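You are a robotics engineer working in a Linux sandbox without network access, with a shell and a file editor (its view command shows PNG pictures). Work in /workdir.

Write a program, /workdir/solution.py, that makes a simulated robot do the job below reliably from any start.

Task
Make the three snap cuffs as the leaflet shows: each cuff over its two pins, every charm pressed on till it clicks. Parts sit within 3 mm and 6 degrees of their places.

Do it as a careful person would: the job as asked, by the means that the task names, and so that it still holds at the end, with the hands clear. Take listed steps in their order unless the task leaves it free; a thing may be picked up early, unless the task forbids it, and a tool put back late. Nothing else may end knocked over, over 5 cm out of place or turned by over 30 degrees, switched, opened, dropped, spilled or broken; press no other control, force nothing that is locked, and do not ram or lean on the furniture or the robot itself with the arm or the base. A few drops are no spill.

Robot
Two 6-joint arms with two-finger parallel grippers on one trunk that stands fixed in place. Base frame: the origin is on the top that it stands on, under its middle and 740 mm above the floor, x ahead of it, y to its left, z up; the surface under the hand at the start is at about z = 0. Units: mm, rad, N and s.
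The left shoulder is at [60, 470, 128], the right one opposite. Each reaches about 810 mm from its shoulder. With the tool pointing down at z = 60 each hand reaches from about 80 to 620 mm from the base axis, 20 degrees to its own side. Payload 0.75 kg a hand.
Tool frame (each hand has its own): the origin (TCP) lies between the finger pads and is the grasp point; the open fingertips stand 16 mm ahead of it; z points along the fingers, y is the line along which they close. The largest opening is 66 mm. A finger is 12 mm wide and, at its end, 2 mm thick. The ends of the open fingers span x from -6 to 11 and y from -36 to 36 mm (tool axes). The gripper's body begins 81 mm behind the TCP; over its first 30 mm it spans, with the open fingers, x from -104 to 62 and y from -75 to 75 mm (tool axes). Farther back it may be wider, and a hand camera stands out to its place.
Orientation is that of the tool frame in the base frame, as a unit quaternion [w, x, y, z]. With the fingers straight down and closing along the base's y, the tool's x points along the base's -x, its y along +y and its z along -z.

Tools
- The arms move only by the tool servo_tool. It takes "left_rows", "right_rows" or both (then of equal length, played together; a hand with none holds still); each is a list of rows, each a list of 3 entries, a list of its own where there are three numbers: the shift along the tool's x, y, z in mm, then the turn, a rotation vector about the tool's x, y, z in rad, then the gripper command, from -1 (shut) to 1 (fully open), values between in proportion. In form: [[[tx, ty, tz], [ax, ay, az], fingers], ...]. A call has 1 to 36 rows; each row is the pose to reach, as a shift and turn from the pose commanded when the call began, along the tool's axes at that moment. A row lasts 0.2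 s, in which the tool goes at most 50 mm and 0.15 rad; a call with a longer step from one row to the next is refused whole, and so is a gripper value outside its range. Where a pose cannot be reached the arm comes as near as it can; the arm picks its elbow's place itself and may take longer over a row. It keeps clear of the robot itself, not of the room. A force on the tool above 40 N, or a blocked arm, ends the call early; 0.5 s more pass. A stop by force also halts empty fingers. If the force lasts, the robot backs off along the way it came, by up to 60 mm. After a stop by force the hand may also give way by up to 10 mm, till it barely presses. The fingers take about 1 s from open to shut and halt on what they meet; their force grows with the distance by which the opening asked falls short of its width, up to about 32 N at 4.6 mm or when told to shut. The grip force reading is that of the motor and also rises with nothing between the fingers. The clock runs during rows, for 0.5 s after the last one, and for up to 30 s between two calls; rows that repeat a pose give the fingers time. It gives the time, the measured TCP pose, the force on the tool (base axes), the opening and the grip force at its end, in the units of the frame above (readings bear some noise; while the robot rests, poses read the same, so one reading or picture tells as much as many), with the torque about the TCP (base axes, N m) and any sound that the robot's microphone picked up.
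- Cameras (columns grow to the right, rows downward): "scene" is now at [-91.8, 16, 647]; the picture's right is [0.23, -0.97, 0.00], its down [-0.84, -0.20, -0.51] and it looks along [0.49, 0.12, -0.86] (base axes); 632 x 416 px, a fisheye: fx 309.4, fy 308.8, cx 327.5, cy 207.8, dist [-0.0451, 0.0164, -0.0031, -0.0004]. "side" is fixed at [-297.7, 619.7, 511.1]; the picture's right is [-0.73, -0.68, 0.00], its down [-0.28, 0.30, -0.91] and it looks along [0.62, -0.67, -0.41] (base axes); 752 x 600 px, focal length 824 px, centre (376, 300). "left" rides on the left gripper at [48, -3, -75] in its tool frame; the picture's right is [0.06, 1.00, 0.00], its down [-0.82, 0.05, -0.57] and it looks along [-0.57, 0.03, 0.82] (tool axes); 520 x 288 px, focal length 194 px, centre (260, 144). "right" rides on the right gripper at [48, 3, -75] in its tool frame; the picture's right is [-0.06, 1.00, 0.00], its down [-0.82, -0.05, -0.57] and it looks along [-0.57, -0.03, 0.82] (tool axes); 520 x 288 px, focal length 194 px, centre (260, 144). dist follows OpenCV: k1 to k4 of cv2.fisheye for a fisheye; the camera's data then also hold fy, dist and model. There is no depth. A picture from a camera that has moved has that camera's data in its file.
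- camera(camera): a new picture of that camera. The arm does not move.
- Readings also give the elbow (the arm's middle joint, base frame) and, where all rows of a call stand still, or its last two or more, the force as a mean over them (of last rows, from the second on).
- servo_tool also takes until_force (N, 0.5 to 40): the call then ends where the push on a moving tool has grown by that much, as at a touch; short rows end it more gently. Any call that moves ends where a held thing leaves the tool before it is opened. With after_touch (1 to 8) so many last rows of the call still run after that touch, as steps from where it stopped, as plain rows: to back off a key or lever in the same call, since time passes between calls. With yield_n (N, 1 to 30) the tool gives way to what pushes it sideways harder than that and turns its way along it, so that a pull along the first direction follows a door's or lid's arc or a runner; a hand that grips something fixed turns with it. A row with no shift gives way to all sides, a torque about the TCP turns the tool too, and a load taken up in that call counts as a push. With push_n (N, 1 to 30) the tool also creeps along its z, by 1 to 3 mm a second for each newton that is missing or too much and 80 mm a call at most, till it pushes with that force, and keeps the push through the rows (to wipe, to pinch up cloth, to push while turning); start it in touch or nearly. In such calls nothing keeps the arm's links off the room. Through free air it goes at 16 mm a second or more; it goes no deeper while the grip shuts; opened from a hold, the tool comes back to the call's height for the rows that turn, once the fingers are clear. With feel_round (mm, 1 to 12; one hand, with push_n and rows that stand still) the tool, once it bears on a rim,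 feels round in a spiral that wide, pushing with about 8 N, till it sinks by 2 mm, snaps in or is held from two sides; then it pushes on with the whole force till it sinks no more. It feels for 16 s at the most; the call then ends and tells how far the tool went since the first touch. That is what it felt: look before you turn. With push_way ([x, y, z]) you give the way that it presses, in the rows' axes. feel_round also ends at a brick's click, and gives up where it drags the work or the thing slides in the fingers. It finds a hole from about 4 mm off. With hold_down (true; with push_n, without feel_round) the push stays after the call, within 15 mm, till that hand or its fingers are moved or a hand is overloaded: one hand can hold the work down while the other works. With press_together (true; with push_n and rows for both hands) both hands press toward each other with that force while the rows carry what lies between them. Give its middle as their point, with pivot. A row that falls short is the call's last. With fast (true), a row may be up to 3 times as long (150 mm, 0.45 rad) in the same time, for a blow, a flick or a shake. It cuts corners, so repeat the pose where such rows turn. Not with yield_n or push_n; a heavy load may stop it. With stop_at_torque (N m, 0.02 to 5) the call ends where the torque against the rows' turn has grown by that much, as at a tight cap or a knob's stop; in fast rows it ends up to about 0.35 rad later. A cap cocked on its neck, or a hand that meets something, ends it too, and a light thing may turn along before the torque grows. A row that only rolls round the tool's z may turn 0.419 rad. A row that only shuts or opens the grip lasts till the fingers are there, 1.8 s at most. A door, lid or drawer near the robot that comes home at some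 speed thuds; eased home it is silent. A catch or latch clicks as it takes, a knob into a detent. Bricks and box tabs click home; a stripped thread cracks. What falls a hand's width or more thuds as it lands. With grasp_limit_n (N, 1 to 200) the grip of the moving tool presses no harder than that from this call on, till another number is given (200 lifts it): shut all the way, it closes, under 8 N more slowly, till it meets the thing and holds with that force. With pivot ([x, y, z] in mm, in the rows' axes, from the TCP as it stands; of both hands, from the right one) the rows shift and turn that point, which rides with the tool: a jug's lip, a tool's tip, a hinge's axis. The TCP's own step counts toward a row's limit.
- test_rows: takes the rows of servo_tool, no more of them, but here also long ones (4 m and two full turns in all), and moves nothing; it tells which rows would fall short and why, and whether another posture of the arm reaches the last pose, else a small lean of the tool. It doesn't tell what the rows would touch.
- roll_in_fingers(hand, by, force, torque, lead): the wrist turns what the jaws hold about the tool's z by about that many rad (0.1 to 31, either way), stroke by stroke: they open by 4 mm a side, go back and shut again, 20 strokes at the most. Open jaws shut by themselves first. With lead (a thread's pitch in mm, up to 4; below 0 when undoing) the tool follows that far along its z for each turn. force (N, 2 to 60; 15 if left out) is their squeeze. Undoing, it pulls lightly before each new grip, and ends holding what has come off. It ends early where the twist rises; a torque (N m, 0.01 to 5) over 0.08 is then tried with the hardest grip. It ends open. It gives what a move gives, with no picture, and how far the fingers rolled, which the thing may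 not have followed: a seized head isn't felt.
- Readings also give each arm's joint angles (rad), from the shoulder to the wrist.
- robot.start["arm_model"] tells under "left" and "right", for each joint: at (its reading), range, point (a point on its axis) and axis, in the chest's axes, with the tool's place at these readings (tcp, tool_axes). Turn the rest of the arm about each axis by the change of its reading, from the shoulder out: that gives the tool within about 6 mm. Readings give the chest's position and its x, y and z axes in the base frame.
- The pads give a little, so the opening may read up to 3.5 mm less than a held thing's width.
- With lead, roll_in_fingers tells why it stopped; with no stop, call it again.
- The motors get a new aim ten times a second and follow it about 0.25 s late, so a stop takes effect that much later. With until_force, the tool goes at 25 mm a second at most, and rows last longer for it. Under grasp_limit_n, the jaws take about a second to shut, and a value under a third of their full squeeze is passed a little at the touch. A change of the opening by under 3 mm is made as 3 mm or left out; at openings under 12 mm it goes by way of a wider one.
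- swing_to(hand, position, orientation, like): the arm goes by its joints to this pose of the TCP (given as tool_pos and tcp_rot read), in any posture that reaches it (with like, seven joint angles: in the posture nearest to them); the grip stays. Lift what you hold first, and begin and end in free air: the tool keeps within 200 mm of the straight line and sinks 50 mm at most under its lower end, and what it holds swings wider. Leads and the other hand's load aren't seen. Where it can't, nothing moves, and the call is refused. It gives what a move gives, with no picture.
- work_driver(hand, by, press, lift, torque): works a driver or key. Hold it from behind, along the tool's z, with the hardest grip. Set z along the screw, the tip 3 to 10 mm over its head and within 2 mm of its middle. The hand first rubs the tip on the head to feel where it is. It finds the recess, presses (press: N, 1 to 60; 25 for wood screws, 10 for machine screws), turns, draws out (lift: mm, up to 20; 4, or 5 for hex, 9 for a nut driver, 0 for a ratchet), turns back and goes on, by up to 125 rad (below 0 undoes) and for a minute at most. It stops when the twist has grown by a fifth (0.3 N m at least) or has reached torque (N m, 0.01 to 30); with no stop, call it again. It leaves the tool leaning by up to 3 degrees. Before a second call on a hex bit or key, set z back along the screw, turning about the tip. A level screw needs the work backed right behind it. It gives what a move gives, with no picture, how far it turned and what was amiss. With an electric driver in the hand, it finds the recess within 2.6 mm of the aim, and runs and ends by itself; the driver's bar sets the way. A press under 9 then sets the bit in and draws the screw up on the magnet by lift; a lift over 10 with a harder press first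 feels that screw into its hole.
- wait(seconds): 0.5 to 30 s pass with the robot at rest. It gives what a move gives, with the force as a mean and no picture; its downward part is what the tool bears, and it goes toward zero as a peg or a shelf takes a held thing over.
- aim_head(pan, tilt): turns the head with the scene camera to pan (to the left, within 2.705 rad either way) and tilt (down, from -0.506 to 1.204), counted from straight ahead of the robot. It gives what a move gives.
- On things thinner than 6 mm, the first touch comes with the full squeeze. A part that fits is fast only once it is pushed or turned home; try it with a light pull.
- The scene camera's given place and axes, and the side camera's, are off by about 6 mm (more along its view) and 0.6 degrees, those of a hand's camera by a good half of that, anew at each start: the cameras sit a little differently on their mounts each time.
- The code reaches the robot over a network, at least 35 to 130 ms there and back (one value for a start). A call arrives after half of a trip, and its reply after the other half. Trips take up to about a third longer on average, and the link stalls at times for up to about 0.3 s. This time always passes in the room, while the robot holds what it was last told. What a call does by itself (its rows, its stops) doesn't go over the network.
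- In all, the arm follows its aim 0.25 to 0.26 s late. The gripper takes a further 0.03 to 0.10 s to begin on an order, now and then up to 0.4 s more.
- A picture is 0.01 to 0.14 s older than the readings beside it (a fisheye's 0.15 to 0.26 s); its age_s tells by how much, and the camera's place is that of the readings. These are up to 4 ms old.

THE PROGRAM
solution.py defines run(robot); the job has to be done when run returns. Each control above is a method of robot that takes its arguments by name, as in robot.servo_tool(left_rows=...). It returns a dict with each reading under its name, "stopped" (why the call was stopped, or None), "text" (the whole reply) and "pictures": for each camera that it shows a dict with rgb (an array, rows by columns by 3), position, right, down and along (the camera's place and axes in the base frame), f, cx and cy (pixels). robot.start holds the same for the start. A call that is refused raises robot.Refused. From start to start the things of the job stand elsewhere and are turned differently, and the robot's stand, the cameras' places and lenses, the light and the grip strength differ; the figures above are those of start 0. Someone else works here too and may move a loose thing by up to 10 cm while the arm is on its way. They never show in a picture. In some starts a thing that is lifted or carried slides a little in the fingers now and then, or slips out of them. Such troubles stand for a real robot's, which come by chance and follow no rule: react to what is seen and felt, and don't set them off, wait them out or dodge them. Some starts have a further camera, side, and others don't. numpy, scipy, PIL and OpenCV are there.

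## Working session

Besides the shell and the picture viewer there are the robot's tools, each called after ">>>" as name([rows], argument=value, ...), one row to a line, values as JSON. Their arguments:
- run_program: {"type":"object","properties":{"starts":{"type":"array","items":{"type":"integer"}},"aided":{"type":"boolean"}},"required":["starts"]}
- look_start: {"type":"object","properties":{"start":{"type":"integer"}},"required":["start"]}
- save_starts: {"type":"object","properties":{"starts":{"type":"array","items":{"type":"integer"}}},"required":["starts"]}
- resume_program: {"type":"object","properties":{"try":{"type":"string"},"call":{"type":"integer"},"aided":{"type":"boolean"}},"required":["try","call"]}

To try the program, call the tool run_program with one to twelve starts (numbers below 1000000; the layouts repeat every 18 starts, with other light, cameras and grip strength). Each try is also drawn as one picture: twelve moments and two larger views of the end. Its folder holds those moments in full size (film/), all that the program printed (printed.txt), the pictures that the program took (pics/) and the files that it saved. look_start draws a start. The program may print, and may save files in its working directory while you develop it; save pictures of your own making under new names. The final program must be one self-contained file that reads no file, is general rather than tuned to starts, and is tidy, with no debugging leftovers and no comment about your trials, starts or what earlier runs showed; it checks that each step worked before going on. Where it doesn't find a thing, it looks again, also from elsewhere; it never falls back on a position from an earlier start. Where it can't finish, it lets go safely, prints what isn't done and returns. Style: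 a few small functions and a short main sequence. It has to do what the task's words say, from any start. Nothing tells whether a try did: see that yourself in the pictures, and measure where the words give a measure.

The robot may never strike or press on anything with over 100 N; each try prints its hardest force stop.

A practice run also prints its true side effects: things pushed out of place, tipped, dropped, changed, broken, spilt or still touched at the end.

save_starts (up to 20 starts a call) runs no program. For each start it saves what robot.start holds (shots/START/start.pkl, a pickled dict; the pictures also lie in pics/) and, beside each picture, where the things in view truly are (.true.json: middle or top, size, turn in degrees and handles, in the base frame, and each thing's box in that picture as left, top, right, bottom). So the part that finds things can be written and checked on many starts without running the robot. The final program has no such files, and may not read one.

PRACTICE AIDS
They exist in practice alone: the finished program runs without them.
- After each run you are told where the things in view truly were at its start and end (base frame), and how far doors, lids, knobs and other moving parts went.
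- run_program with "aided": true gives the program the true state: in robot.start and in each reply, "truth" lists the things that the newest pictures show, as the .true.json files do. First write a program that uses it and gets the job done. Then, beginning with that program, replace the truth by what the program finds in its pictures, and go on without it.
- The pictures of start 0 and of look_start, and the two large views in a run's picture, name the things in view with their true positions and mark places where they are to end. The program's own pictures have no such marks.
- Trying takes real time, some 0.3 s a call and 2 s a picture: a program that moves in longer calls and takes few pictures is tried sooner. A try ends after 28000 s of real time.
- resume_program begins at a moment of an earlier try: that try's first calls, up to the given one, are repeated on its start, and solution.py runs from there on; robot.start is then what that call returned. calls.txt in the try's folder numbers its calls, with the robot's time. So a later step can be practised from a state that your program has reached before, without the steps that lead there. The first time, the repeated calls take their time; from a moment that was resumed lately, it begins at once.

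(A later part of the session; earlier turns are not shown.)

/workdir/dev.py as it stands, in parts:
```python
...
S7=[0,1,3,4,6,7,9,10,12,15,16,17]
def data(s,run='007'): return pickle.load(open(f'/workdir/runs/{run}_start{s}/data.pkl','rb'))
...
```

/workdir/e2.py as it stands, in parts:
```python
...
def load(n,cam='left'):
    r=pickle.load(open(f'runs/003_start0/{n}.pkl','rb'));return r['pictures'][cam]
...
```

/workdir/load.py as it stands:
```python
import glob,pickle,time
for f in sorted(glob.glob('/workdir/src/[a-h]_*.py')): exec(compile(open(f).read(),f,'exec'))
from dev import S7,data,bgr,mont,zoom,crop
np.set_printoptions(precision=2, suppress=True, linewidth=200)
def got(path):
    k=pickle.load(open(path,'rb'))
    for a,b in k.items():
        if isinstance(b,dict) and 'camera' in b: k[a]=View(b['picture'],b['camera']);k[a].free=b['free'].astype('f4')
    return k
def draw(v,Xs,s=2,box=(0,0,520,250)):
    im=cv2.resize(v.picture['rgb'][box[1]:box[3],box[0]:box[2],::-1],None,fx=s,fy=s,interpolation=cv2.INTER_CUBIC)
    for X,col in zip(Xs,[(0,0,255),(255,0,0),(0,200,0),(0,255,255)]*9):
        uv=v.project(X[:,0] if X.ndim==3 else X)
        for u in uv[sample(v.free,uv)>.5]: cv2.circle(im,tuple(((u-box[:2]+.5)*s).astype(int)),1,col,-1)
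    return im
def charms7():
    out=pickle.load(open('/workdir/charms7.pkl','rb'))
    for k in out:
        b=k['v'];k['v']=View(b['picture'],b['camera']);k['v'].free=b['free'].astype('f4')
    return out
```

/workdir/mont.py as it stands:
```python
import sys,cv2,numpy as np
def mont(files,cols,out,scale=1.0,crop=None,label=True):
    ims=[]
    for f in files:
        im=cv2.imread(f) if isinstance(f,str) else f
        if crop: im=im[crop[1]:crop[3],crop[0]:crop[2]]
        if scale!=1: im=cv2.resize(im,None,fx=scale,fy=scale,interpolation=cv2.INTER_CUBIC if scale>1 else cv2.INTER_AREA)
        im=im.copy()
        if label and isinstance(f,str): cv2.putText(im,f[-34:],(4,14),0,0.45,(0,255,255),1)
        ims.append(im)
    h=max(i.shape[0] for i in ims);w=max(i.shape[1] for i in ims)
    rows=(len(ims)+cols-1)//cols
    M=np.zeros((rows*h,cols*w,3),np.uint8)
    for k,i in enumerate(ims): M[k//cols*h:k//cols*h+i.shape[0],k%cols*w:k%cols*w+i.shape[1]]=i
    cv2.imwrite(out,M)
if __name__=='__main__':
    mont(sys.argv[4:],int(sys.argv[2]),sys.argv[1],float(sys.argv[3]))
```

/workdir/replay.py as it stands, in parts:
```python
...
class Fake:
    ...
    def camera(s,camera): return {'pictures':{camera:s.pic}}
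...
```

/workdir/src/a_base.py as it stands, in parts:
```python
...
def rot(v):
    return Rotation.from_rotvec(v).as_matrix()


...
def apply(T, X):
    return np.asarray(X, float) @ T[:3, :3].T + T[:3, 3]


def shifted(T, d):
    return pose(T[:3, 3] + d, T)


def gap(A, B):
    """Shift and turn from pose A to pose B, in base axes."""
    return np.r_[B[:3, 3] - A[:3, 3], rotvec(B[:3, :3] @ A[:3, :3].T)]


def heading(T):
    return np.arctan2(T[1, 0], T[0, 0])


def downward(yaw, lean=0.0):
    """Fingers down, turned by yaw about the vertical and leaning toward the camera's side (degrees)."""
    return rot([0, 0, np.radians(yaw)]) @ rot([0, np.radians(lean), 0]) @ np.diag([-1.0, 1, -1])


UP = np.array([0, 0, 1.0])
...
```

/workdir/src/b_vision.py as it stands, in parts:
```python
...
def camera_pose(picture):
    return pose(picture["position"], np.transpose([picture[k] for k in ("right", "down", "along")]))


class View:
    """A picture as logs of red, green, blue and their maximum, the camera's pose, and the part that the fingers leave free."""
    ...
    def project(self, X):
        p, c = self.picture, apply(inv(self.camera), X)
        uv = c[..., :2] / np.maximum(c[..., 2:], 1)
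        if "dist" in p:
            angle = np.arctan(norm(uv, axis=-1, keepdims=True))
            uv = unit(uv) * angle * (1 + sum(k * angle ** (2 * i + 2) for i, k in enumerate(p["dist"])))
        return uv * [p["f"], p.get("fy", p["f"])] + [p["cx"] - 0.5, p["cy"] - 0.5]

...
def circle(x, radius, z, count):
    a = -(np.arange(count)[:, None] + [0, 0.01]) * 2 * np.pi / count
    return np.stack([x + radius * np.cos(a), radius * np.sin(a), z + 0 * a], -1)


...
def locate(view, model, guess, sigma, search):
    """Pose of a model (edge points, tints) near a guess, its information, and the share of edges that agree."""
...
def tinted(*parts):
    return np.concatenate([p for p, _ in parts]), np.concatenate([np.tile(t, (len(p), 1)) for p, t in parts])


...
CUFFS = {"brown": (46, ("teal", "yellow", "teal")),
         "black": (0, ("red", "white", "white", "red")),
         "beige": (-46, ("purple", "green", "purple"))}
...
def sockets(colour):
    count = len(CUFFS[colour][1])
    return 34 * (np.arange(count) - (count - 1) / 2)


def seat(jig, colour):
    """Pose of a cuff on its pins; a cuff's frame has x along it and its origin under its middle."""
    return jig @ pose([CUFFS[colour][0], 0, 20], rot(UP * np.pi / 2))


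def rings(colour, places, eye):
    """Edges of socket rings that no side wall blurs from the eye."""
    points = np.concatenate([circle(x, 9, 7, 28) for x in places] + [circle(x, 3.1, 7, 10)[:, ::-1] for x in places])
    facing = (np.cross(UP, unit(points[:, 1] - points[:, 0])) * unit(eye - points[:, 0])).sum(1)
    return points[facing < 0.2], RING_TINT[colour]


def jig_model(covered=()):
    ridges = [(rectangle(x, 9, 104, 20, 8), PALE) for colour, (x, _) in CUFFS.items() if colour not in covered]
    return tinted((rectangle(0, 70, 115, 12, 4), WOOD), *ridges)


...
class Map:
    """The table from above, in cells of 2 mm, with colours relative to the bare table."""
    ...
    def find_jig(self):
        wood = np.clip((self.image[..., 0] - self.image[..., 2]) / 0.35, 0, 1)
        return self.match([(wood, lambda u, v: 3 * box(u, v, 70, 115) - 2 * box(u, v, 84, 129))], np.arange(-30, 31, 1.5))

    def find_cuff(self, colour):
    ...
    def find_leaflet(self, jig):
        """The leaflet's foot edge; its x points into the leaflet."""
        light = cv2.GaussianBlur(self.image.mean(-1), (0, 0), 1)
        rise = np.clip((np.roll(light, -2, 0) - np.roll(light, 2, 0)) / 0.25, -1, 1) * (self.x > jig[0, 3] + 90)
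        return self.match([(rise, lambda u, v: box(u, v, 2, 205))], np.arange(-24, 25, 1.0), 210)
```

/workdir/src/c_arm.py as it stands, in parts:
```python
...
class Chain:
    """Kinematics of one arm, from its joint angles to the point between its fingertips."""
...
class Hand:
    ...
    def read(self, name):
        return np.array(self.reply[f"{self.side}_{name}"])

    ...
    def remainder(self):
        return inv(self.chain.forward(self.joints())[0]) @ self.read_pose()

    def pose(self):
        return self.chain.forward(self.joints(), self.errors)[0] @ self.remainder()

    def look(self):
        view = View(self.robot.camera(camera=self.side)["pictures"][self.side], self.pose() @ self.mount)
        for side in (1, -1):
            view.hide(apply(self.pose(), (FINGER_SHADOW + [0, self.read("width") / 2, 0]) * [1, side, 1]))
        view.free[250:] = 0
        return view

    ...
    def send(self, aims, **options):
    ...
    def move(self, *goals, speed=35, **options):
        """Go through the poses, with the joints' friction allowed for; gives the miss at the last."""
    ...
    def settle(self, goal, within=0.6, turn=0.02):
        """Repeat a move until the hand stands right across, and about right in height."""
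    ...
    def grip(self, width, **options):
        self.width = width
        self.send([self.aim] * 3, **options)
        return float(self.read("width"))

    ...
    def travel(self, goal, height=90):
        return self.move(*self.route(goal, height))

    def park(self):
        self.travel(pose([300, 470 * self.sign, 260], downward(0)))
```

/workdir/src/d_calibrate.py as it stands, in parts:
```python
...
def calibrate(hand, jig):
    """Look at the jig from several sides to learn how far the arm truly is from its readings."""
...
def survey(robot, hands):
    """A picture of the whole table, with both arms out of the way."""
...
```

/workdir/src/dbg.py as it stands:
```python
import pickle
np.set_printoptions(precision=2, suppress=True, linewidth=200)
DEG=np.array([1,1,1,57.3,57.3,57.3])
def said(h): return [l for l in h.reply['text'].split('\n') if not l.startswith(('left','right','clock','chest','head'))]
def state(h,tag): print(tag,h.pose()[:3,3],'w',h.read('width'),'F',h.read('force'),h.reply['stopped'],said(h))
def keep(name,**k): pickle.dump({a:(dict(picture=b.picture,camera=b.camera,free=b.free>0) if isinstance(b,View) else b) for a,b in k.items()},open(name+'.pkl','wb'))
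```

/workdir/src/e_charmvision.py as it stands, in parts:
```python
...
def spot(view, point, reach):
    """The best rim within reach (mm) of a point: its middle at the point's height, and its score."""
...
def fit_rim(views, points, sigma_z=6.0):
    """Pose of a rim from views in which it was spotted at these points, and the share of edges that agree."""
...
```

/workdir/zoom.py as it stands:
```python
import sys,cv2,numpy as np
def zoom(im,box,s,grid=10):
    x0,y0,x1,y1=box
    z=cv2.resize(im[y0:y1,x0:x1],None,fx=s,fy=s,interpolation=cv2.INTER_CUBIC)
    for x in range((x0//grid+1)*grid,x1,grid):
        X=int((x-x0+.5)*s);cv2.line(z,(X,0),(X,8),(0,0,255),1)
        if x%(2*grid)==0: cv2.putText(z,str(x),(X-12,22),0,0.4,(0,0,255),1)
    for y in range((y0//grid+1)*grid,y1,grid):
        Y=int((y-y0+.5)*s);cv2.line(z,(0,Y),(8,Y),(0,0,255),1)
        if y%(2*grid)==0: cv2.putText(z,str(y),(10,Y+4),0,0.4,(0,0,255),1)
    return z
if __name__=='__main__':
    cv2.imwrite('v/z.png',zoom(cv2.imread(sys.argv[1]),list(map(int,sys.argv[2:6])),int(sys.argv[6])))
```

View /workdir/start0/pics/000_scene.png

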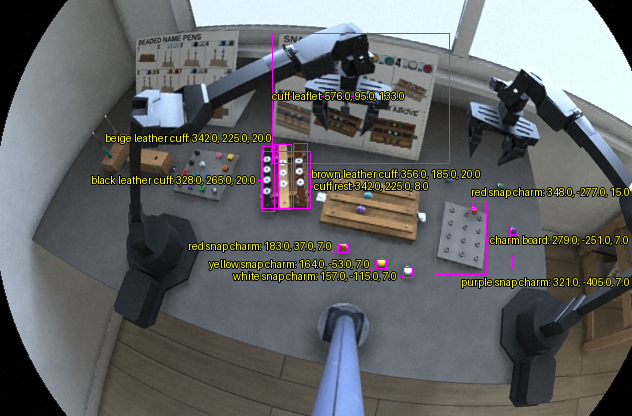

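View /workdir/runs/013_start4/film.png

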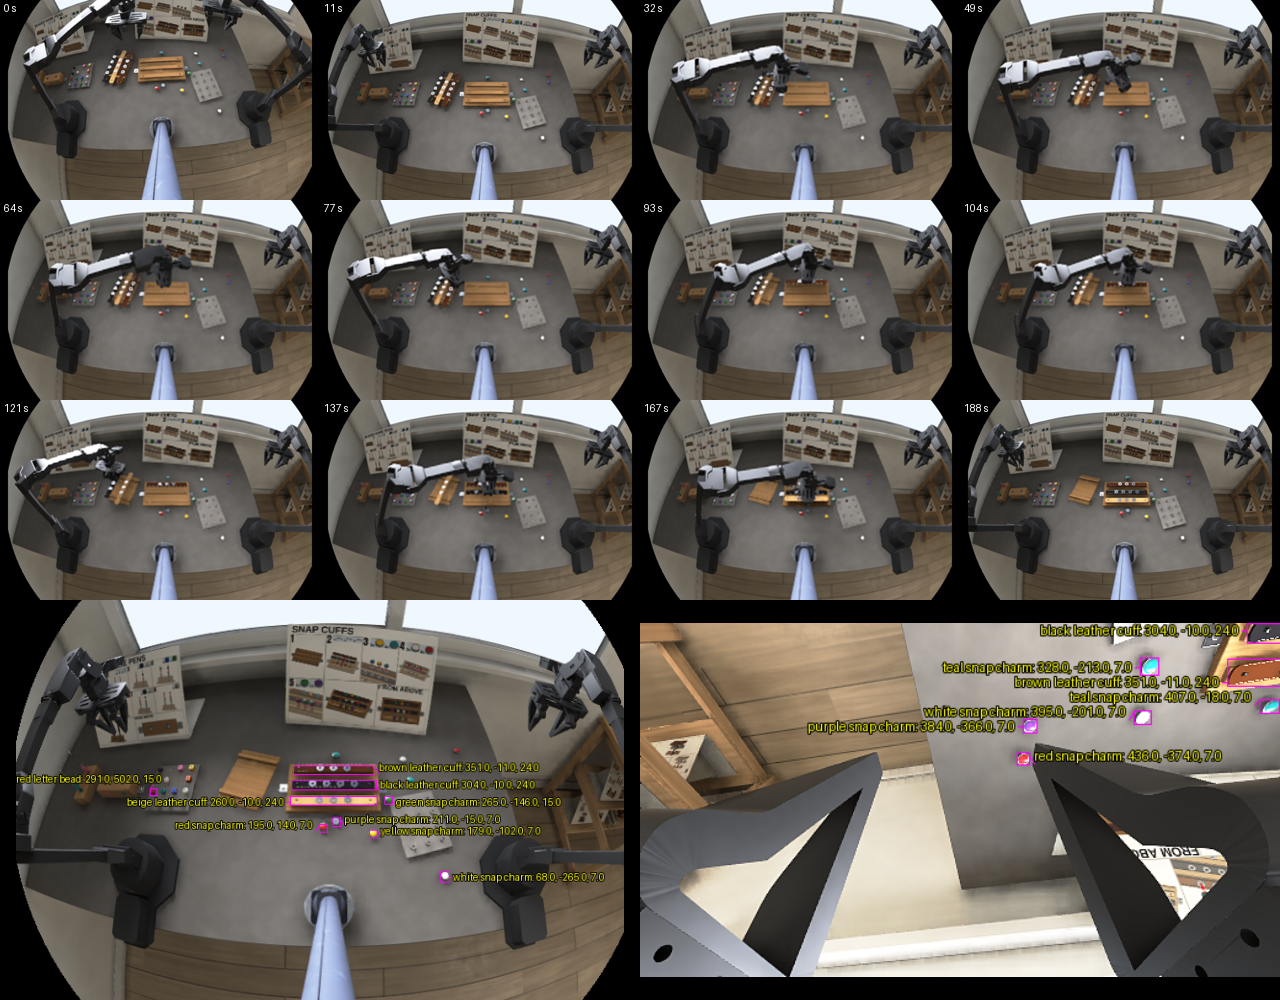

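```bash
cd /workdir; cat dev.py; cat > t.py <<'E'
from load import *
import json
ims=[]
for s in S7:
    d=data(s)['data'][0];v=View(d['pic'],camera_pose(d['pic']));m=Map(v,0);jig=Map(v,10).find_jig()[0];T,sc=m.find_leaflet(jig)
    tr=[x for x in json.load(open(f'shots/{s}/pics/000_scene.true.json'))['things']+d['truth'] if 'cuff leaflet' in x['name']]
    print(s,T[:2,3],'%.2f'%sc,(apply(inv(T),tr[0]['centre']),np.degrees(heading(T))-tr[0]['yaw']-90) if tr else None)
    im=v.picture['rgb'][...,::-1].copy();uv=v.project(apply(T,np.linspace([0,-210,0],[0,210,0],20)))
    for u in uv: cv2.circle(im,tuple(u.astype(int)),1,(0,0,255),-1)
    ims.append(im[20:330,130:560])
mont(ims,3,'v/a.png')
print();print(Chain(data(0)['start'],'right').range)
E
python t.py
```

```text
import pickle,glob,cv2,numpy as np
from mont import mont
from zoom import zoom
np.set_printoptions(precision=2, suppress=True, linewidth=200)
S7=[0,1,3,4,6,7,9,10,12,15,16,17]
def data(s,run='007'): return pickle.load(open(f'/workdir/runs/{run}_start{s}/data.pkl','rb'))
def bgr(d): return np.ascontiguousarray(d['pic']['rgb'][...,::-1])
def proj0(p,X):
    R=np.array([p['right'],p['down'],p['along']]).T
    c=(np.array(X,float)-p['position'])@R
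    return c[...,:2]/c[...,2:]*p['f']+[p['cx']-.5,p['cy']-.5]
def crop(im,c,r,s):
    return cv2.resize(cv2.getRectSubPix(im,(2*r,2*r),(float(c[0]),float(c[1]))),None,fx=s,fy=s,interpolation=cv2.INTER_CUBIC)
0 [482.  98.] 1.00 (array([ 93.93,  -4.64, 133.  ]), np.float64(0.0))
1 [528. -86.] 1.00 (array([ 80.41,   0.35, 133.  ]), np.float64(0.0))
3 [ 534. -112.] 1.00 (array([ 79.34,  26.6 , 133.  ]), np.float64(0.0))
4 [526. -84.] 1.00 None
6 [540. -32.] 1.00 (array([ 83.91,   3.93, 133.  ]), np.float64(0.0))
7 [530.  12.] 1.00 (array([ 92.87, -20.09, 133.  ]), np.float64(1.0))
9 [502.  80.] 1.00 (array([ 90.25,  16.58, 133.  ]), np.float64(0.0))
10 [514. -72.] 1.00 (array([101.26,  -1.61, 133.  ]), np.float64(0.0))
12 [ 510. -128.] 1.00 (array([106.29,  -1.27, 133.  ]), np.float64(1.0))
15 [ 508. -108.] 1.00 (array([111.9 ,   7.69, 133.  ]), np.float64(0.0))
16 [486.  18.] 1.00 (array([ 86.12,  -0.38, 133.  ]), np.float64(0.0))
17 [542.  36.] 1.00 (array([ 91.2 ,   0.36, 133.  ]), np.float64(0.0))

[[-3.05  3.05]
 [-1.82  1.22]
 [ 0.03  3.11]
 [-3.05  3.05]
 [-1.83  2.2 ]
 [-3.05  3.05]]
```

View /workdir/v/a.png

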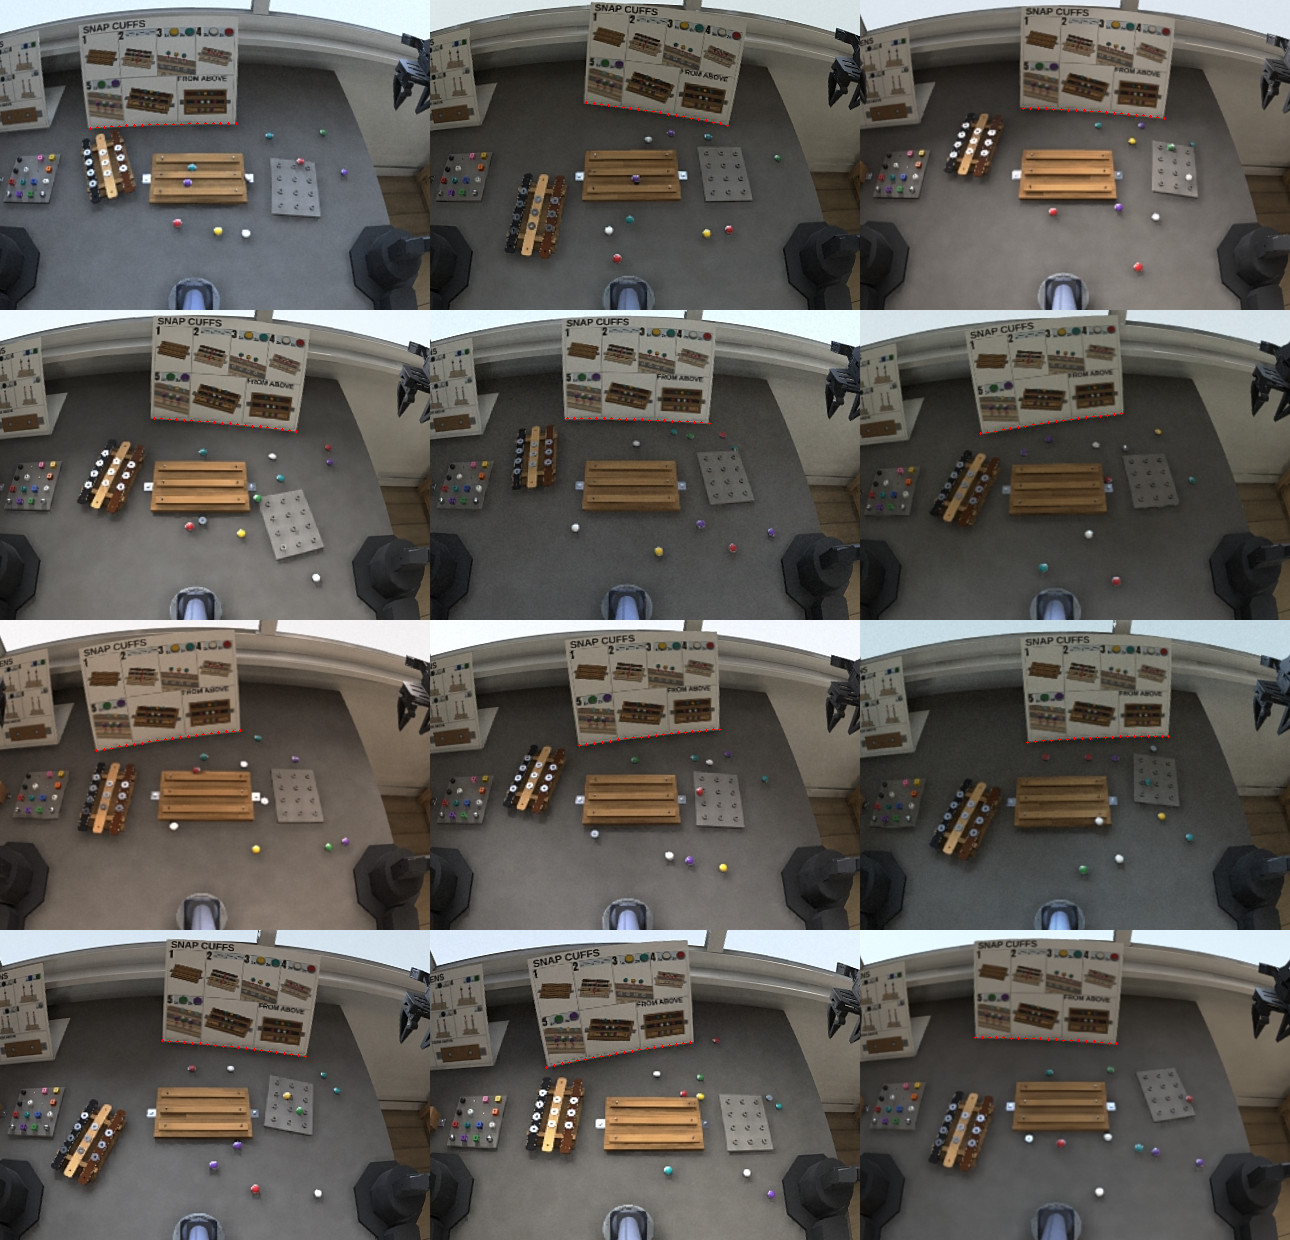

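```bash
cd /workdir; cat > src/x5.py <<'E'
def find_rings(view,colour,guess,sigma,search,places=None):
    return locate(view,tinted(rings(colour,sockets(colour) if places is None else places,apply(inv(guess),view.camera[:3,3]))),guess,sigma,search)
def lay(L,m,jig,colour):
    cuff=shifted(m.find_cuff(colour)[0],UP*16);O=pose(R=downward(0))
    L.width=40;L.travel(shifted(cuff@O,UP*60),90)
    for h,s in ((25,24),(0,8)):
        cuff,_,sh=find_rings(L.look(),colour,cuff,[10,10,1.5,.01,.01,.06],s)
        L.width=38;L.settle(shifted(cuff@O,UP*(h-2)),1.5 if h else 1)
    L.grip(0);held=inv(L.pose())@cuff
    L.move(shifted(L.pose(),UP*45),speed=15)
    goal=seat(jig,colour)@pose(R=rot(UP*np.pi))
    L.move(shifted(goal@inv(held),[-40,40,70]),shifted(goal@inv(held),UP*25),speed=25)
    for h in (25,13):
        v=L.look();c2,_,sh=find_rings(v,colour,L.pose()@held,[3,1,2,.02,.05,.02],6);held=inv(L.pose())@c2
        j2,_,sh=locate(v,jig_model(list(CUFFS)[:list(CUFFS).index(colour)+1]),jig,[2,2,2,.006,.006,.006],4)
        goal=seat(j2,colour)@pose(R=rot(UP*np.pi))
        L.settle(shifted(goal@inv(held),UP*12),.5,.004)
    L.move(shifted(goal@inv(held),-UP*1),speed=2.5);print(colour,gap(goal,L.pose()@held)*DEG)
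    L.grip(36);L.move(shifted(L.pose(),UP*40))
N=[0]
def kp(**k): keep('k%02d'%N[0],**k);N[0]+=1
def run(robot):
    L,R=Hand(robot,'left'),Hand(robot,'right')
    scene=survey(robot,(L,R));jig,_=Map(scene,10).find_jig();L.leaflet=R.leaflet=Map(scene,0).find_leaflet(jig)[0]
    calibrate(R,jig);R.park();calibrate(L,jig)
    lay(L,Map(scene,21),jig,'brown');L.park()
    for k,(xy,yaw,lean) in enumerate((((179,-102),30,0),((328,-213),40,0),((395,-201),40,0))):
        p=apply(jig,[xy[0]-305,xy[1]+10,9.5]);O=downward(yaw,lean)
        R.width=66;R.travel(pose(p+UP*45,O));vs,ps=[],[]
        for d in (0,55,-55):
            if d: R.move(pose(p+UP*40+O[:,1]*d,O))
            v=R.look();p1,sc=spot(v,p,8 if d else 20);vs+=[v];ps+=[p1];p=p if d else p1
        T,sh,dr=fit_rim(vs,ps);print('rim',T[:3,3],T[:3,2],sh,dr)
        R.width=32;R.move(pose(T[:3,3]+UP*18,O));v=R.look();p1,sc=spot(v,T[:3,3],4);T2,sh,dr=fit_rim([v],[p1],.3);print('near',T2[:3,3]-T[:3,3],sh);kp(v=v,T=T2)
        g=pose(T2[:3,3]-UP*6,O);print(R.settle(shifted(g,UP*12),1)*DEG,R.settle(g,1)*DEG)
        R.grip(0);state(R,'grip');held=inv(R.pose())@T2
        R.move(shifted(R.pose(),UP*40))
        v=R.look();q=apply(R.pose(),held[:3,3]);H,sh,dr=fit_rim([v],[q],1);print('held',held[:3,3],(inv(R.pose())@H)[:3,3],(inv(R.pose())@H)[:3,2],sh,dr);kp(v=v,T=H);held=inv(R.pose())@H
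        cuff=seat(jig,'brown');O=downward(55,0);x=sockets('brown')[k]
        def goal(h): return pose(apply(cuff,[x,0,13.5+h])-O@held[:3,3],O)
        print('can',R.can(goal(30),goal(0)));R.travel(goal(35),70);v=R.look();c2,_,sh=find_rings(v,'brown',cuff,[3,3,.5,.003,.003,.01],6,sockets('brown')[k:]);print('rings',sh,gap(cuff,c2)*DEG);cuff=c2;kp(v=v,T=cuff)
        print(R.settle(goal(7),.6)*DEG);R.move(goal(2.5),speed=2.5);state(R,'touch');print(gap(goal(0),R.pose())*DEG)
        if k==0: R.send([R.aim]*10,push_n=20)
        elif k==1: R.send([R.aim]*10,push_n=20,feel_round=3)
        else: R.send([R.aim]*10,push_n=8)
        state(R,'push');print(gap(goal(0),R.pose())*DEG);kp(v=R.look())
        R.grip(28);R.move(shifted(R.pose(),UP*30));kp(v=R.look(),T=cuff)
    R.park()
E
./mk src/x5.py
```

```text
(no output)
```

>>> run_program(starts=[4])

```text
start 4: the program ran to its end; ended at 364 s after 191 calls; force stops 0; side effects: none; picture: runs/014_start4/film.png
truly, at the start (base frame, mm): brown leather cuff middle [324.0, 172.0, 20.0], turned -16.0 degrees; black leather cuff middle [347.0, 252.0, 20.0], turned -16.0 degrees; beige leather cuff middle [336.0, 212.0, 20.0], turned -16.0 degrees; teal snap charm middle [407.0, -18.0, 7.0], turned -116.0 degrees; yellow snap charm middle [179.0, -102.0, 7.0], turned -38.0 degrees; teal snap charm middle [328.0, -213.0, 7.0], turned -71.0 degrees; white snap charm middle [68.0, -265.0, 7.0], turned -63.0 degrees; white snap charm middle [395.0, -201.0, 7.0], turned 42.0 degrees; red snap charm middle [195.0, 14.0, 7.0], turned -177.0 degrees; purple snap charm middle [384.0, -366.0, 7.0], turned -64.0 degrees; green snap charm middle [265.0, -146.0, 15.0], turned 96.0 degrees; purple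 snap charm middle [211.0, -15.0, 7.0], turned 48.0 degrees; cuff rest middle [336.0, 212.0, 8.0], turned -106.0 degrees; charm board middle [206.0, -221.0, 7.0], turned -78.0 degrees; orange letter bead middle [329.0, 388.0, 15.0], turned -90.0 degrees; yellow letter bead middle [367.0, 388.0, 15.0], turned -90.0 degrees
truly, at the end (base frame, mm): brown leather cuff middle [350.0, -9.0, 24.0], turned -90.0 degrees; black leather cuff middle [347.0, 252.0, 20.0], turned -16.0 degrees; beige leather cuff middle [336.0, 212.0, 20.0], turned -16.0 degrees; teal snap charm middle [407.0, -18.0, 7.0], turned -116.0 degrees; yellow snap charm middle [350.0, -43.0, 31.0], turned -25.0 degrees; teal snap charm middle [350.0, -9.0, 31.0], turned -50.0 degrees; white snap charm middle [68.0, -265.0, 7.0], turned -63.0 degrees; white snap charm middle [350.0, 25.0, 31.0], turned 58.0 degrees; red snap charm middle [195.0, 14.0, 7.0], turned -177.0 degrees; purple snap charm middle [384.0, -366.0, 7.0], turned -64.0 degrees; green snap charm middle [265.0, -146.0, 15.0], turned 96.0 degrees; purple snap charm middle [211.0, -15.0, 7.0], turned 48.0 degrees; teal round bead middle [291.0, 464.0, 15.0], turned 90.0 degrees; white round bead middle [329.0, 464.0, 15.0], turned 90.0 degrees; red letter bead middle [291.0, 502.0, 15.0], turned -90.0 degrees; blue letter bead middle [291.0, 426.0, 15.0], turned -90.0 degrees
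65   2.98]
left share 0.97 [ 0.45 -4.77 -0.52 -0.13 -0.84  1.97]
left share 0.86 [-0.85  2.56  1.08 -0.97  0.19 -0.02]
left share 0.97 [ 0.71 -0.07  0.09  0.28  0.09 -0.13]
left share 0.97 [ 0.11  0.14  0.68 -0.03  0.34 -0.03]
left share 0.98 [ 0.22 -2.27  0.13  0.13 -0.02 -0.07]
left share 0.93 [-0.23  0.14 -0.24  0.12 -0.2  -0.01]
brown [ 0.68 -0.07  1.49 -0.17 -0.18 -0.02]
rim [182.15 -99.11   8.18] [-0.16 -0.    0.99] 0.75 -0.15722871711982145
near [ 1.6   0.59 -0.01] 0.8888888888888888
[ 0.12 -0.54  1.48 -0.04  0.11  0.03] [ 0.51 -0.11  1.12  0.07  0.16  0.32]
grip [181.97 -98.07   1.09] w 17.3 F [-0.3 -2.3  0.7] None []
held [-1.31 -1.26 -7.09] [-1.24 -0.72 -7.09] [-0.17 -0.08 -0.98] 0.4444444444444444 0.0005199760135849718
can True
rings 0.5946028544359891 [ 0.46 -0.21  0.15 -0.01  0.    0.17]
[ 0.21 -0.32  0.24  0.05 -0.    0.  ]
touch [352.17 -43.07  28.92] w 17.3 F [-1.1 -2.  -1.6] None []
[-1.09 -0.26  2.35  0.11  0.21 -0.01]
push [356.01 -38.98  28.11] w 17.3 F [ 3.4  4.9 23.2] None []
[ 2.75  3.82  1.54  2.12 -1.28 -0.16]
rim [ 330.78 -210.42   10.77] [-0.13 -0.01  0.99] 0.6296296296296297 -0.21892516717312877
near [ 0.44  0.18 -0.01] 0.8611111111111112
[ 2.13  1.98  7.46  0.87 -0.83  0.04] [ 0.93  0.71  1.78  0.29 -0.2  -0.08]
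grip [ 330.29 -210.95    2.98] w 17.3 F [ 1.   1.3 -0.2] None []
held [-1.12 -0.06 -7.79] [-0.82 -0.06 -7.8 ] [ 0.04 -0.03 -1.  ] 0.4444444444444444 0.012407251644169176
can True
rings 0.43904530513077034 [ 0.72  0.35  0.13  0.    0.   -0.  ]
[ 0.03  0.13  0.49 -0.3  -0.64 -0.55]
touch [353.85  -8.73  28.01] w 17.3 F [-1.9 -4.4 -2.8] None []
[-0.35 -0.44  2.18  0.05  0.38  0.53]
push [354.45  -6.07  24.47] w 17.3 F [ -7.4 -14.    5.7] None ['the right tool went since the first touch: [-1.0, 0.4, -3.1]']
[ 0.25  2.22 -1.37  2.17 -1.3  -0.99]
rim [ 398.81 -198.93   10.61] [-0.09 -0.08  0.99] 0.7129629629629629 -0.21640908176373166
near [ 0.32  0.06 -0.02] 0.8611111111111112
[ 0.79  0.95  2.36  0.45 -0.16 -0.08] [-0.19 -0.27  0.75  0.02  0.05 -0.09]
grip [ 399.12 -199.36    4.03] w 17.6 F [-2.5 -1.8  0.7] None []
held [-0.31  0.36 -6.57] [-1.45 -0.13 -6.52] [-0.1  -0.04 -0.99] 0.4444444444444444 -0.04397099547291419
can False
rings 0.3687580025608195 [-0.91  0.64  0.16  0.01  0.    0.02]
[ 3.07 -0.28  4.6  -0.23 -0.83  0.04]
touch [350.35  27.51  29.55] w 17.6 F [ 9.  15.4  3.8] None []
[-1.78  1.99  2.41  0.34  0.63  0.07]
push [350.86  28.23  29.54] w 17.6 F [10.9 17.5 13. ] None []
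[-1.28  2.71  2.4   1.08  0.25  0.04]
```

```bash
cd /workdir; cat > t.py <<'E'
from load import *
ims=[]
for f in sorted(glob.glob('runs/014_start4/k*.pkl')):
    k=got(f);ims.append(draw(k['v'],[],2,(160,30,370,190)))
mont(ims,3,'v/a.png')
E
python t.py; tail -22 runs/014_start4/calls.txt | cut -c1-250; head -20 runs/014_start4/printed.txt
```

```text
170 325.5 s servo_tool
171 327.3 s servo_tool
172 328.7 s servo_tool
173 330.7 s servo_tool
174 330.8 s camera
175 335.0 s servo_tool
176 335.1 s camera
177 336.9 s servo_tool
178 338.7 s servo_tool
179 340.5 s servo_tool
180 342.3 s servo_tool
181 344.1 s servo_tool
182 345.9 s servo_tool
183 347.7 s servo_tool
184 349.5 s servo_tool
185 352.3 s servo_tool
186 354.9 s servo_tool
187 355.0 s camera
188 356.4 s servo_tool
189 358.2 s servo_tool
190 358.3 s camera
191 363.9 s servo_tool
right share 0.94 [-8.96 -8.77 -5.02 -1.69  0.09  4.95]
right share 0.96 [ 1.15  2.06 -0.3   0.09  0.21 -0.05]
right share 0.90 [ 0.66 -1.05 -0.32  0.13 -0.15 -0.07]
right share 0.95 [ 0.19 -0.25 -0.4   0.23  0.01  0.  ]
right share 0.97 [ 0.27 -0.17  0.06 -0.01 -0.15  0.09]
right share 0.96 [ 0.26  1.61  0.19 -0.09  0.03 -0.01]
right share 0.98 [-0.23  0.13 -0.67 -0.37 -0.18 -0.05]
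left share 0.00 [-35.68  17.47  11.19   0.69   0.65   2.98]
left share 0.97 [ 0.45 -4.77 -0.52 -0.13 -0.84  1.97]
left share 0.86 [-0.85  2.56  1.08 -0.97  0.19 -0.02]
left share 0.97 [ 0.71 -0.07  0.09  0.28  0.09 -0.13]
left share 0.97 [ 0.11  0.14  0.68 -0.03  0.34 -0.03]
left share 0.98 [ 0.22 -2.27  0.13  0.13 -0.02 -0.07]
left share 0.93 [-0.23  0.14 -0.24  0.12 -0.2  -0.01]
brown [ 0.68 -0.07  1.49 -0.17 -0.18 -0.02]
rim [182.15 -99.11   8.18] [-0.16 -0.    0.99] 0.75 -0.15722871711982145
near [ 1.6   0.59 -0.01] 0.8888888888888888
[ 0.12 -0.54  1.48 -0.04  0.11  0.03] [ 0.51 -0.11  1.12  0.07  0.16  0.32]
grip [181.97 -98.07   1.09] w 17.3 F [-0.3 -2.3  0.7] None []
held [-1.31 -1.26 -7.09] [-1.24 -0.72 -7.09] [-0.17 -0.08 -0.98] 0.4444444444444444 0.0005199760135849718
```

View /workdir/v/a.png

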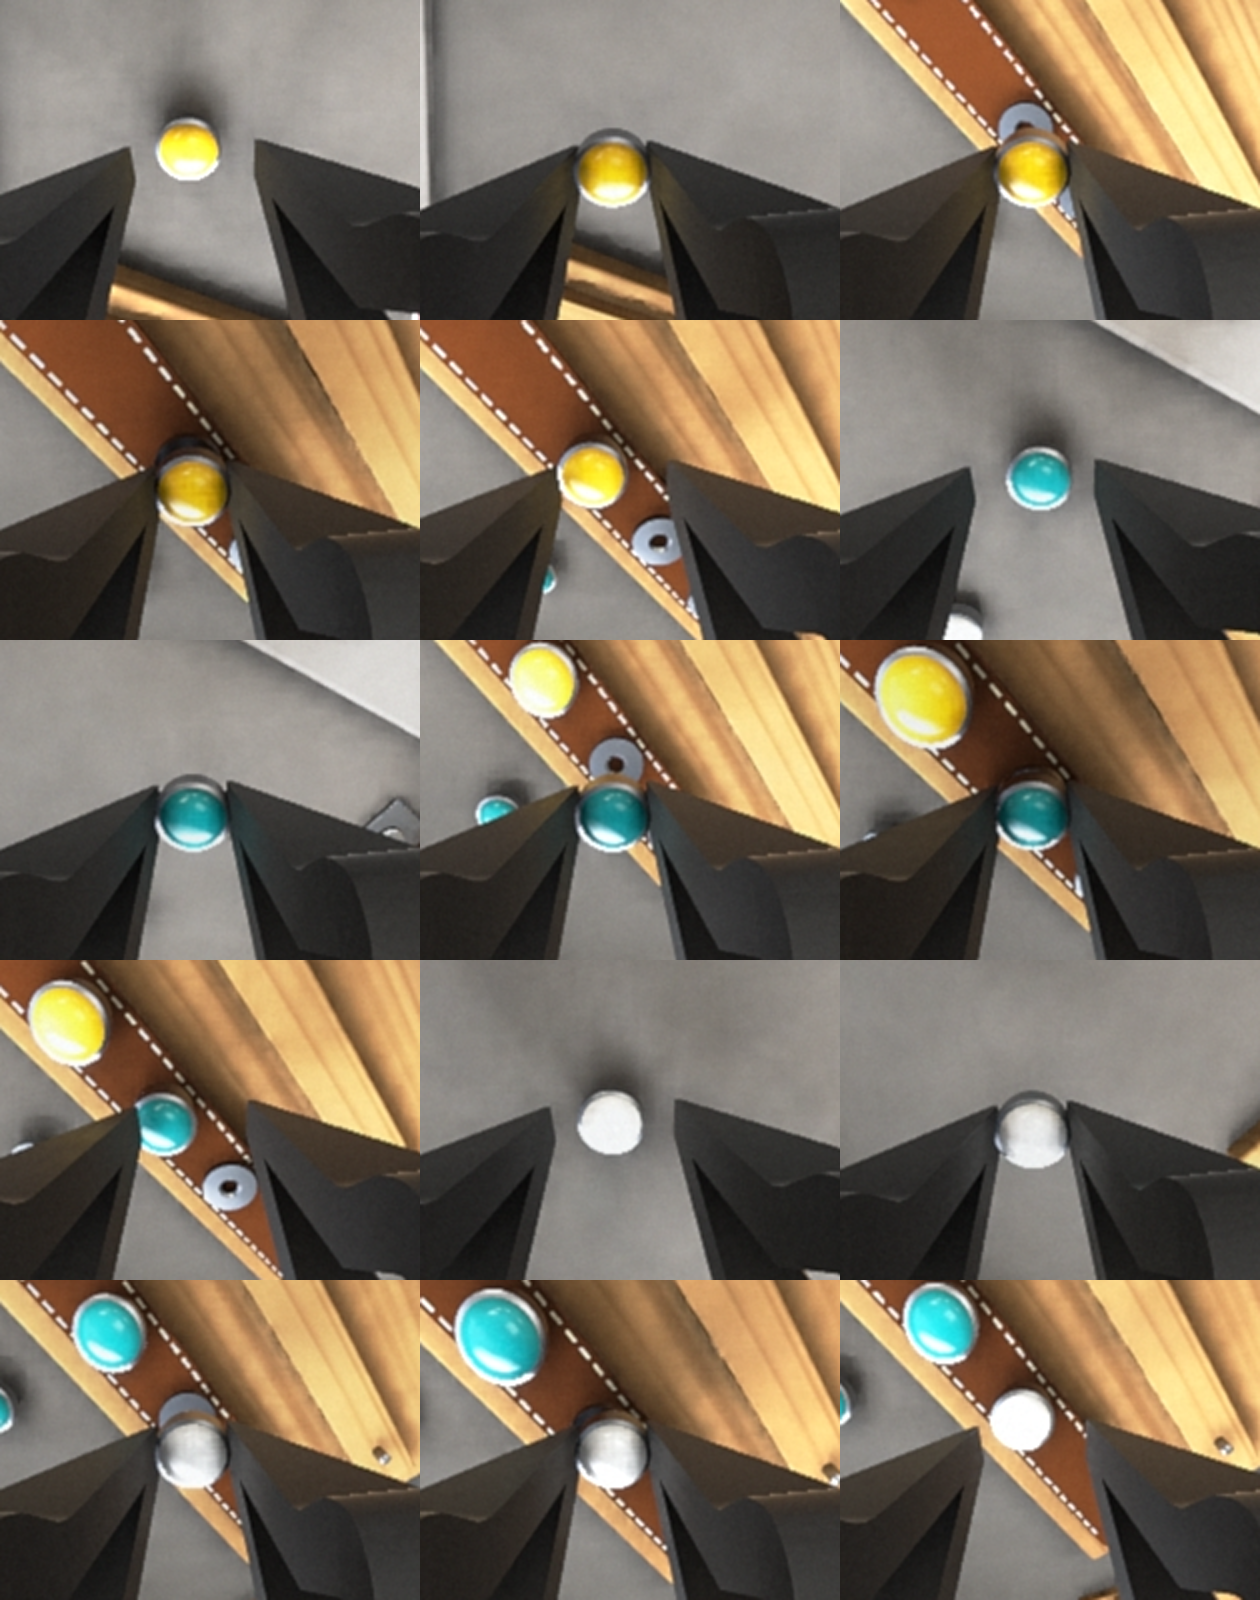

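```bash
cd /workdir; cat >> src/dbg.py <<'E'
N=[0];LOG=[]
def kp(**k): keep('k%03d'%N[0],**k);N[0]+=1
_send=Hand.send
def send_(s,aims,**o):
    _send(s,aims,**o);r={k:v for k,v in s.reply.items() if k!='pictures'};LOG.append(dict(side=s.side,aim=s.aim,r=r,o=o,rem=s.remainder(),pose=s.pose(),bias=s.bias.copy()))
Hand.send=send_
def dump(robot): pickle.dump(dict(log=LOG,start={k:v for k,v in robot.start.items() if k!='pictures'}),open('log.pkl','wb'))
E
python - <<'E'
s=open('/workdir/src/x5.py').read()
s=s.replace('''N=[0]
def kp(**k): keep('k%02d'%N[0],**k);N[0]+=1
''','')
a=s.index("        if k==0: R.send");b=s.index("        R.grip(28)")
s=s[:a]+'''        for i in range(7 if k<2 else 2):
            R.send([shifted(R.aim,-UP*3)]*3);print(i,gap(goal(0),R.pose())*DEG,R.read('force'),said(R),[k for k in R.reply if 'sound' in k])
        if k==0: print(R.reply['text'],list(R.reply))
        kp(v=R.look());R.move(R.pose())
'''+s[b:]
s=s.replace("x=sockets('brown')[k]","x=sockets('brown')[k];O=downward(55,lean)").replace("((179,-102),30,0),((328,-213),40,0),((395,-201),40,0)","((179,-102),30,0),((328,-213),40,-10),((395,-201),40,-20)")
s=s.replace("    R.park()\n","    R.park();dump(robot)\n") if 0 else s+"    dump(robot)\n"
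open('/workdir/src/x5.py','w').write(s)
E
sed -i '/# DEBUG/d' src/d_calibrate.py; ./mk src/x5.py
```

```text
(no output)
```

>>> run_program(starts=[4])

```text
start 4: the program ran to its end; ended at 338 s after 194 calls; force stops 0; side effects: none; picture: runs/015_start4/film.png
truly, at the start (base frame, mm): brown leather cuff middle [324.0, 172.0, 20.0], turned -16.0 degrees; black leather cuff middle [347.0, 252.0, 20.0], turned -16.0 degrees; beige leather cuff middle [336.0, 212.0, 20.0], turned -16.0 degrees; teal snap charm middle [407.0, -18.0, 7.0], turned -116.0 degrees; yellow snap charm middle [179.0, -102.0, 7.0], turned -38.0 degrees; teal snap charm middle [328.0, -213.0, 7.0], turned -71.0 degrees; white snap charm middle [68.0, -265.0, 7.0], turned -63.0 degrees; white snap charm middle [395.0, -201.0, 7.0], turned 42.0 degrees; red snap charm middle [195.0, 14.0, 7.0], turned -177.0 degrees; purple snap charm middle [384.0, -366.0, 7.0], turned -64.0 degrees; green snap charm middle [265.0, -146.0, 15.0], turned 96.0 degrees; purple snap charm middle [211.0, -15.0, 7.0], turned 48.0 degrees; cuff rest middle [336.0, 212.0, 8.0], turned -106.0 degrees; charm board middle [206.0, -221.0, 7.0], turned -78.0 degrees; orange letter bead middle [329.0, 388.0, 15.0], turned -90.0 degrees; yellow letter bead middle [367.0, 388.0, 15.0], turned -90.0 degrees
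truly, at the end (base frame, mm): brown leather cuff middle [352.0, -9.0, 24.0], turned -90.0 degrees; black leather cuff middle [347.0, 252.0, 20.0], turned -16.0 degrees; beige leather cuff middle [336.0, 212.0, 20.0], turned -16.0 degrees; teal snap charm middle [407.0, -18.0, 7.0], turned -116.0 degrees; yellow snap charm middle [352.0, -43.0, 31.0], turned -17.0 degrees; teal snap charm middle [352.0, -9.0, 31.0], turned -51.0 degrees; white snap charm middle [68.0, -265.0, 7.0], turned -63.0 degrees; white snap charm middle [352.0, 25.0, 31.0], turned 57.0 degrees; red snap charm middle [195.0, 14.0, 7.0], turned -177.0 degrees; purple snap charm middle [384.0, -366.0, 7.0], turned -64.0 degrees; green snap charm middle [265.0, -146.0, 15.0], turned 96.0 degrees; purple snap charm middle [211.0, -15.0, 7.0], turned 48.0 degrees; teal round bead middle [291.0, 464.0, 15.0], turned 90.0 degrees; white round bead middle [329.0, 464.0, 15.0], turned 90.0 degrees; red letter bead middle [291.0, 502.0, 15.0], turned -90.0 degrees; blue letter bead middle [291.0, 426.0, 15.0], turned -90.0 degrees
17.3
right_grip_force: 26.9
right_joint angles: [0.977, 0.677, 0.0, 1.18, -0.028, 1.286, -0.068]
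right_elbow: [191.1, -276.0, 325.0]
right joints allow a turn about the tool's z of: [3.142, -2.967]
chest position: [-0.0, -0.1, 127.9]
chest axes: [[1.0, 0.0, 0.0002], [0.0, 1.0, 0.0], [-0.0002, 0.0, 1.0]]
head pan, tilt: [0.0, 1.049] ['stopped', 'text', 'clock', 'left_tool_pos', 'left_tcp_rot', 'left_force', 'left_mean force', 'left_ft_torque', 'left_width', 'left_grip_force', 'left_joint angles', 'left_elbow', 'right_tool_pos', 'right_tcp_rot', 'right_force', 'right_mean force', 'right_ft_torque', 'right_width', 'right_grip_force', 'right_joint angles', 'right_elbow', "right joints allow a turn about the tool's z of", 'chest position', 'chest axes', 'head pan, tilt', 'pictures']
rim [ 331.15 -210.25   10.13] [-0.07 -0.01  1.  ] 0.9444444444444444 -0.005764558489716331
near [ 0.12 -0.05 -0.  ] 0.8888888888888888
[ 0.49 -0.2  -0.23  0.05  0.21  0.08] [-0.14 -0.2   0.68  0.01  0.1   0.  ]
grip [ 331.28 -210.17    3.44] w 17.3 F [4.  2.8 0.3] None []
held [-1.08 -0.11 -6.6 ] [-2.06 -1.35 -6.47] [-0.27 -0.17 -0.95] 0.4444444444444444 0.027534449056492848
can True
rings 0.6923076923076923 [ 1.23  1.22  0.28  0.   -0.   -0.  ]
[-0.77 -0.08 -1.24  0.04  0.14 -0.13]
touch [353.6   -6.4   30.01] w 17.3 F [-1.4 -2.2 -2.3] None []
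[-0.01  0.35  2.96  0.33 -0.08  0.03]
0 [ 0.1   0.43  3.07  0.33 -0.08  0.03] [2.1 3.1 1.3] [] []
1 [ 1.05  1.59  2.79  0.75 -0.38  0.07] [6.  8.4 3.3] [] []
2 [ 1.58  1.94  2.6   0.95 -0.54  0.17] [4.  5.9 4.7] [] []
3 [ 2.37  1.65  1.52  0.91 -0.68  0.15] [ 6.3  9.6 10.9] [] []
4 [ 2.59  1.59  1.41  1.07 -0.73  0.15] [ 5.   7.2 13.1] [] []
5 [ 2.85  1.61  1.32  1.18 -0.93  0.04] [ 4.3  4.9 15.5] [] []
6 [ 3.53  2.16  0.33  1.54 -1.12  0.03] [ 3.3  2.  12.2] [] []
rim [ 399.34 -199.05   10.92] [-0.03 -0.04  1.  ] 0.9166666666666666 -0.0754958703850632
near [0.48 0.38 0.  ] 0.9722222222222222
[ 0.71 -0.68 -0.42  0.03 -0.02  0.04] [ 0.58 -0.21  0.49  0.09  0.04 -0.17]
grip [ 399.74 -198.64    4.34] w 17.6 F [3.4 1.9 0.9] None []
held [-2.3  -0.1  -6.17] [-2.82 -0.24 -5.86] [-0.37 -0.   -0.93] 0.4444444444444444 -0.07482176656432353
can True
rings 0.64 [ 1.56  1.62  0.41  0.04 -0.   -0.03]
[-0.18 -0.31 -0.35 -0.16 -0.02 -0.06]
touch [355.87  27.48  29.3 ] w 17.6 F [ 2.2  2.9 -2.2] None []
[ 0.85  0.26  1.83  0.04 -0.05  0.13]
0 [ 0.86  0.18  1.84  0.05 -0.05  0.13] [1.  1.5 0.4] [] []
1 [ 1.3   0.82  2.06  0.26 -0.22  0.18] [2.6 4.  1.4] [] []
```

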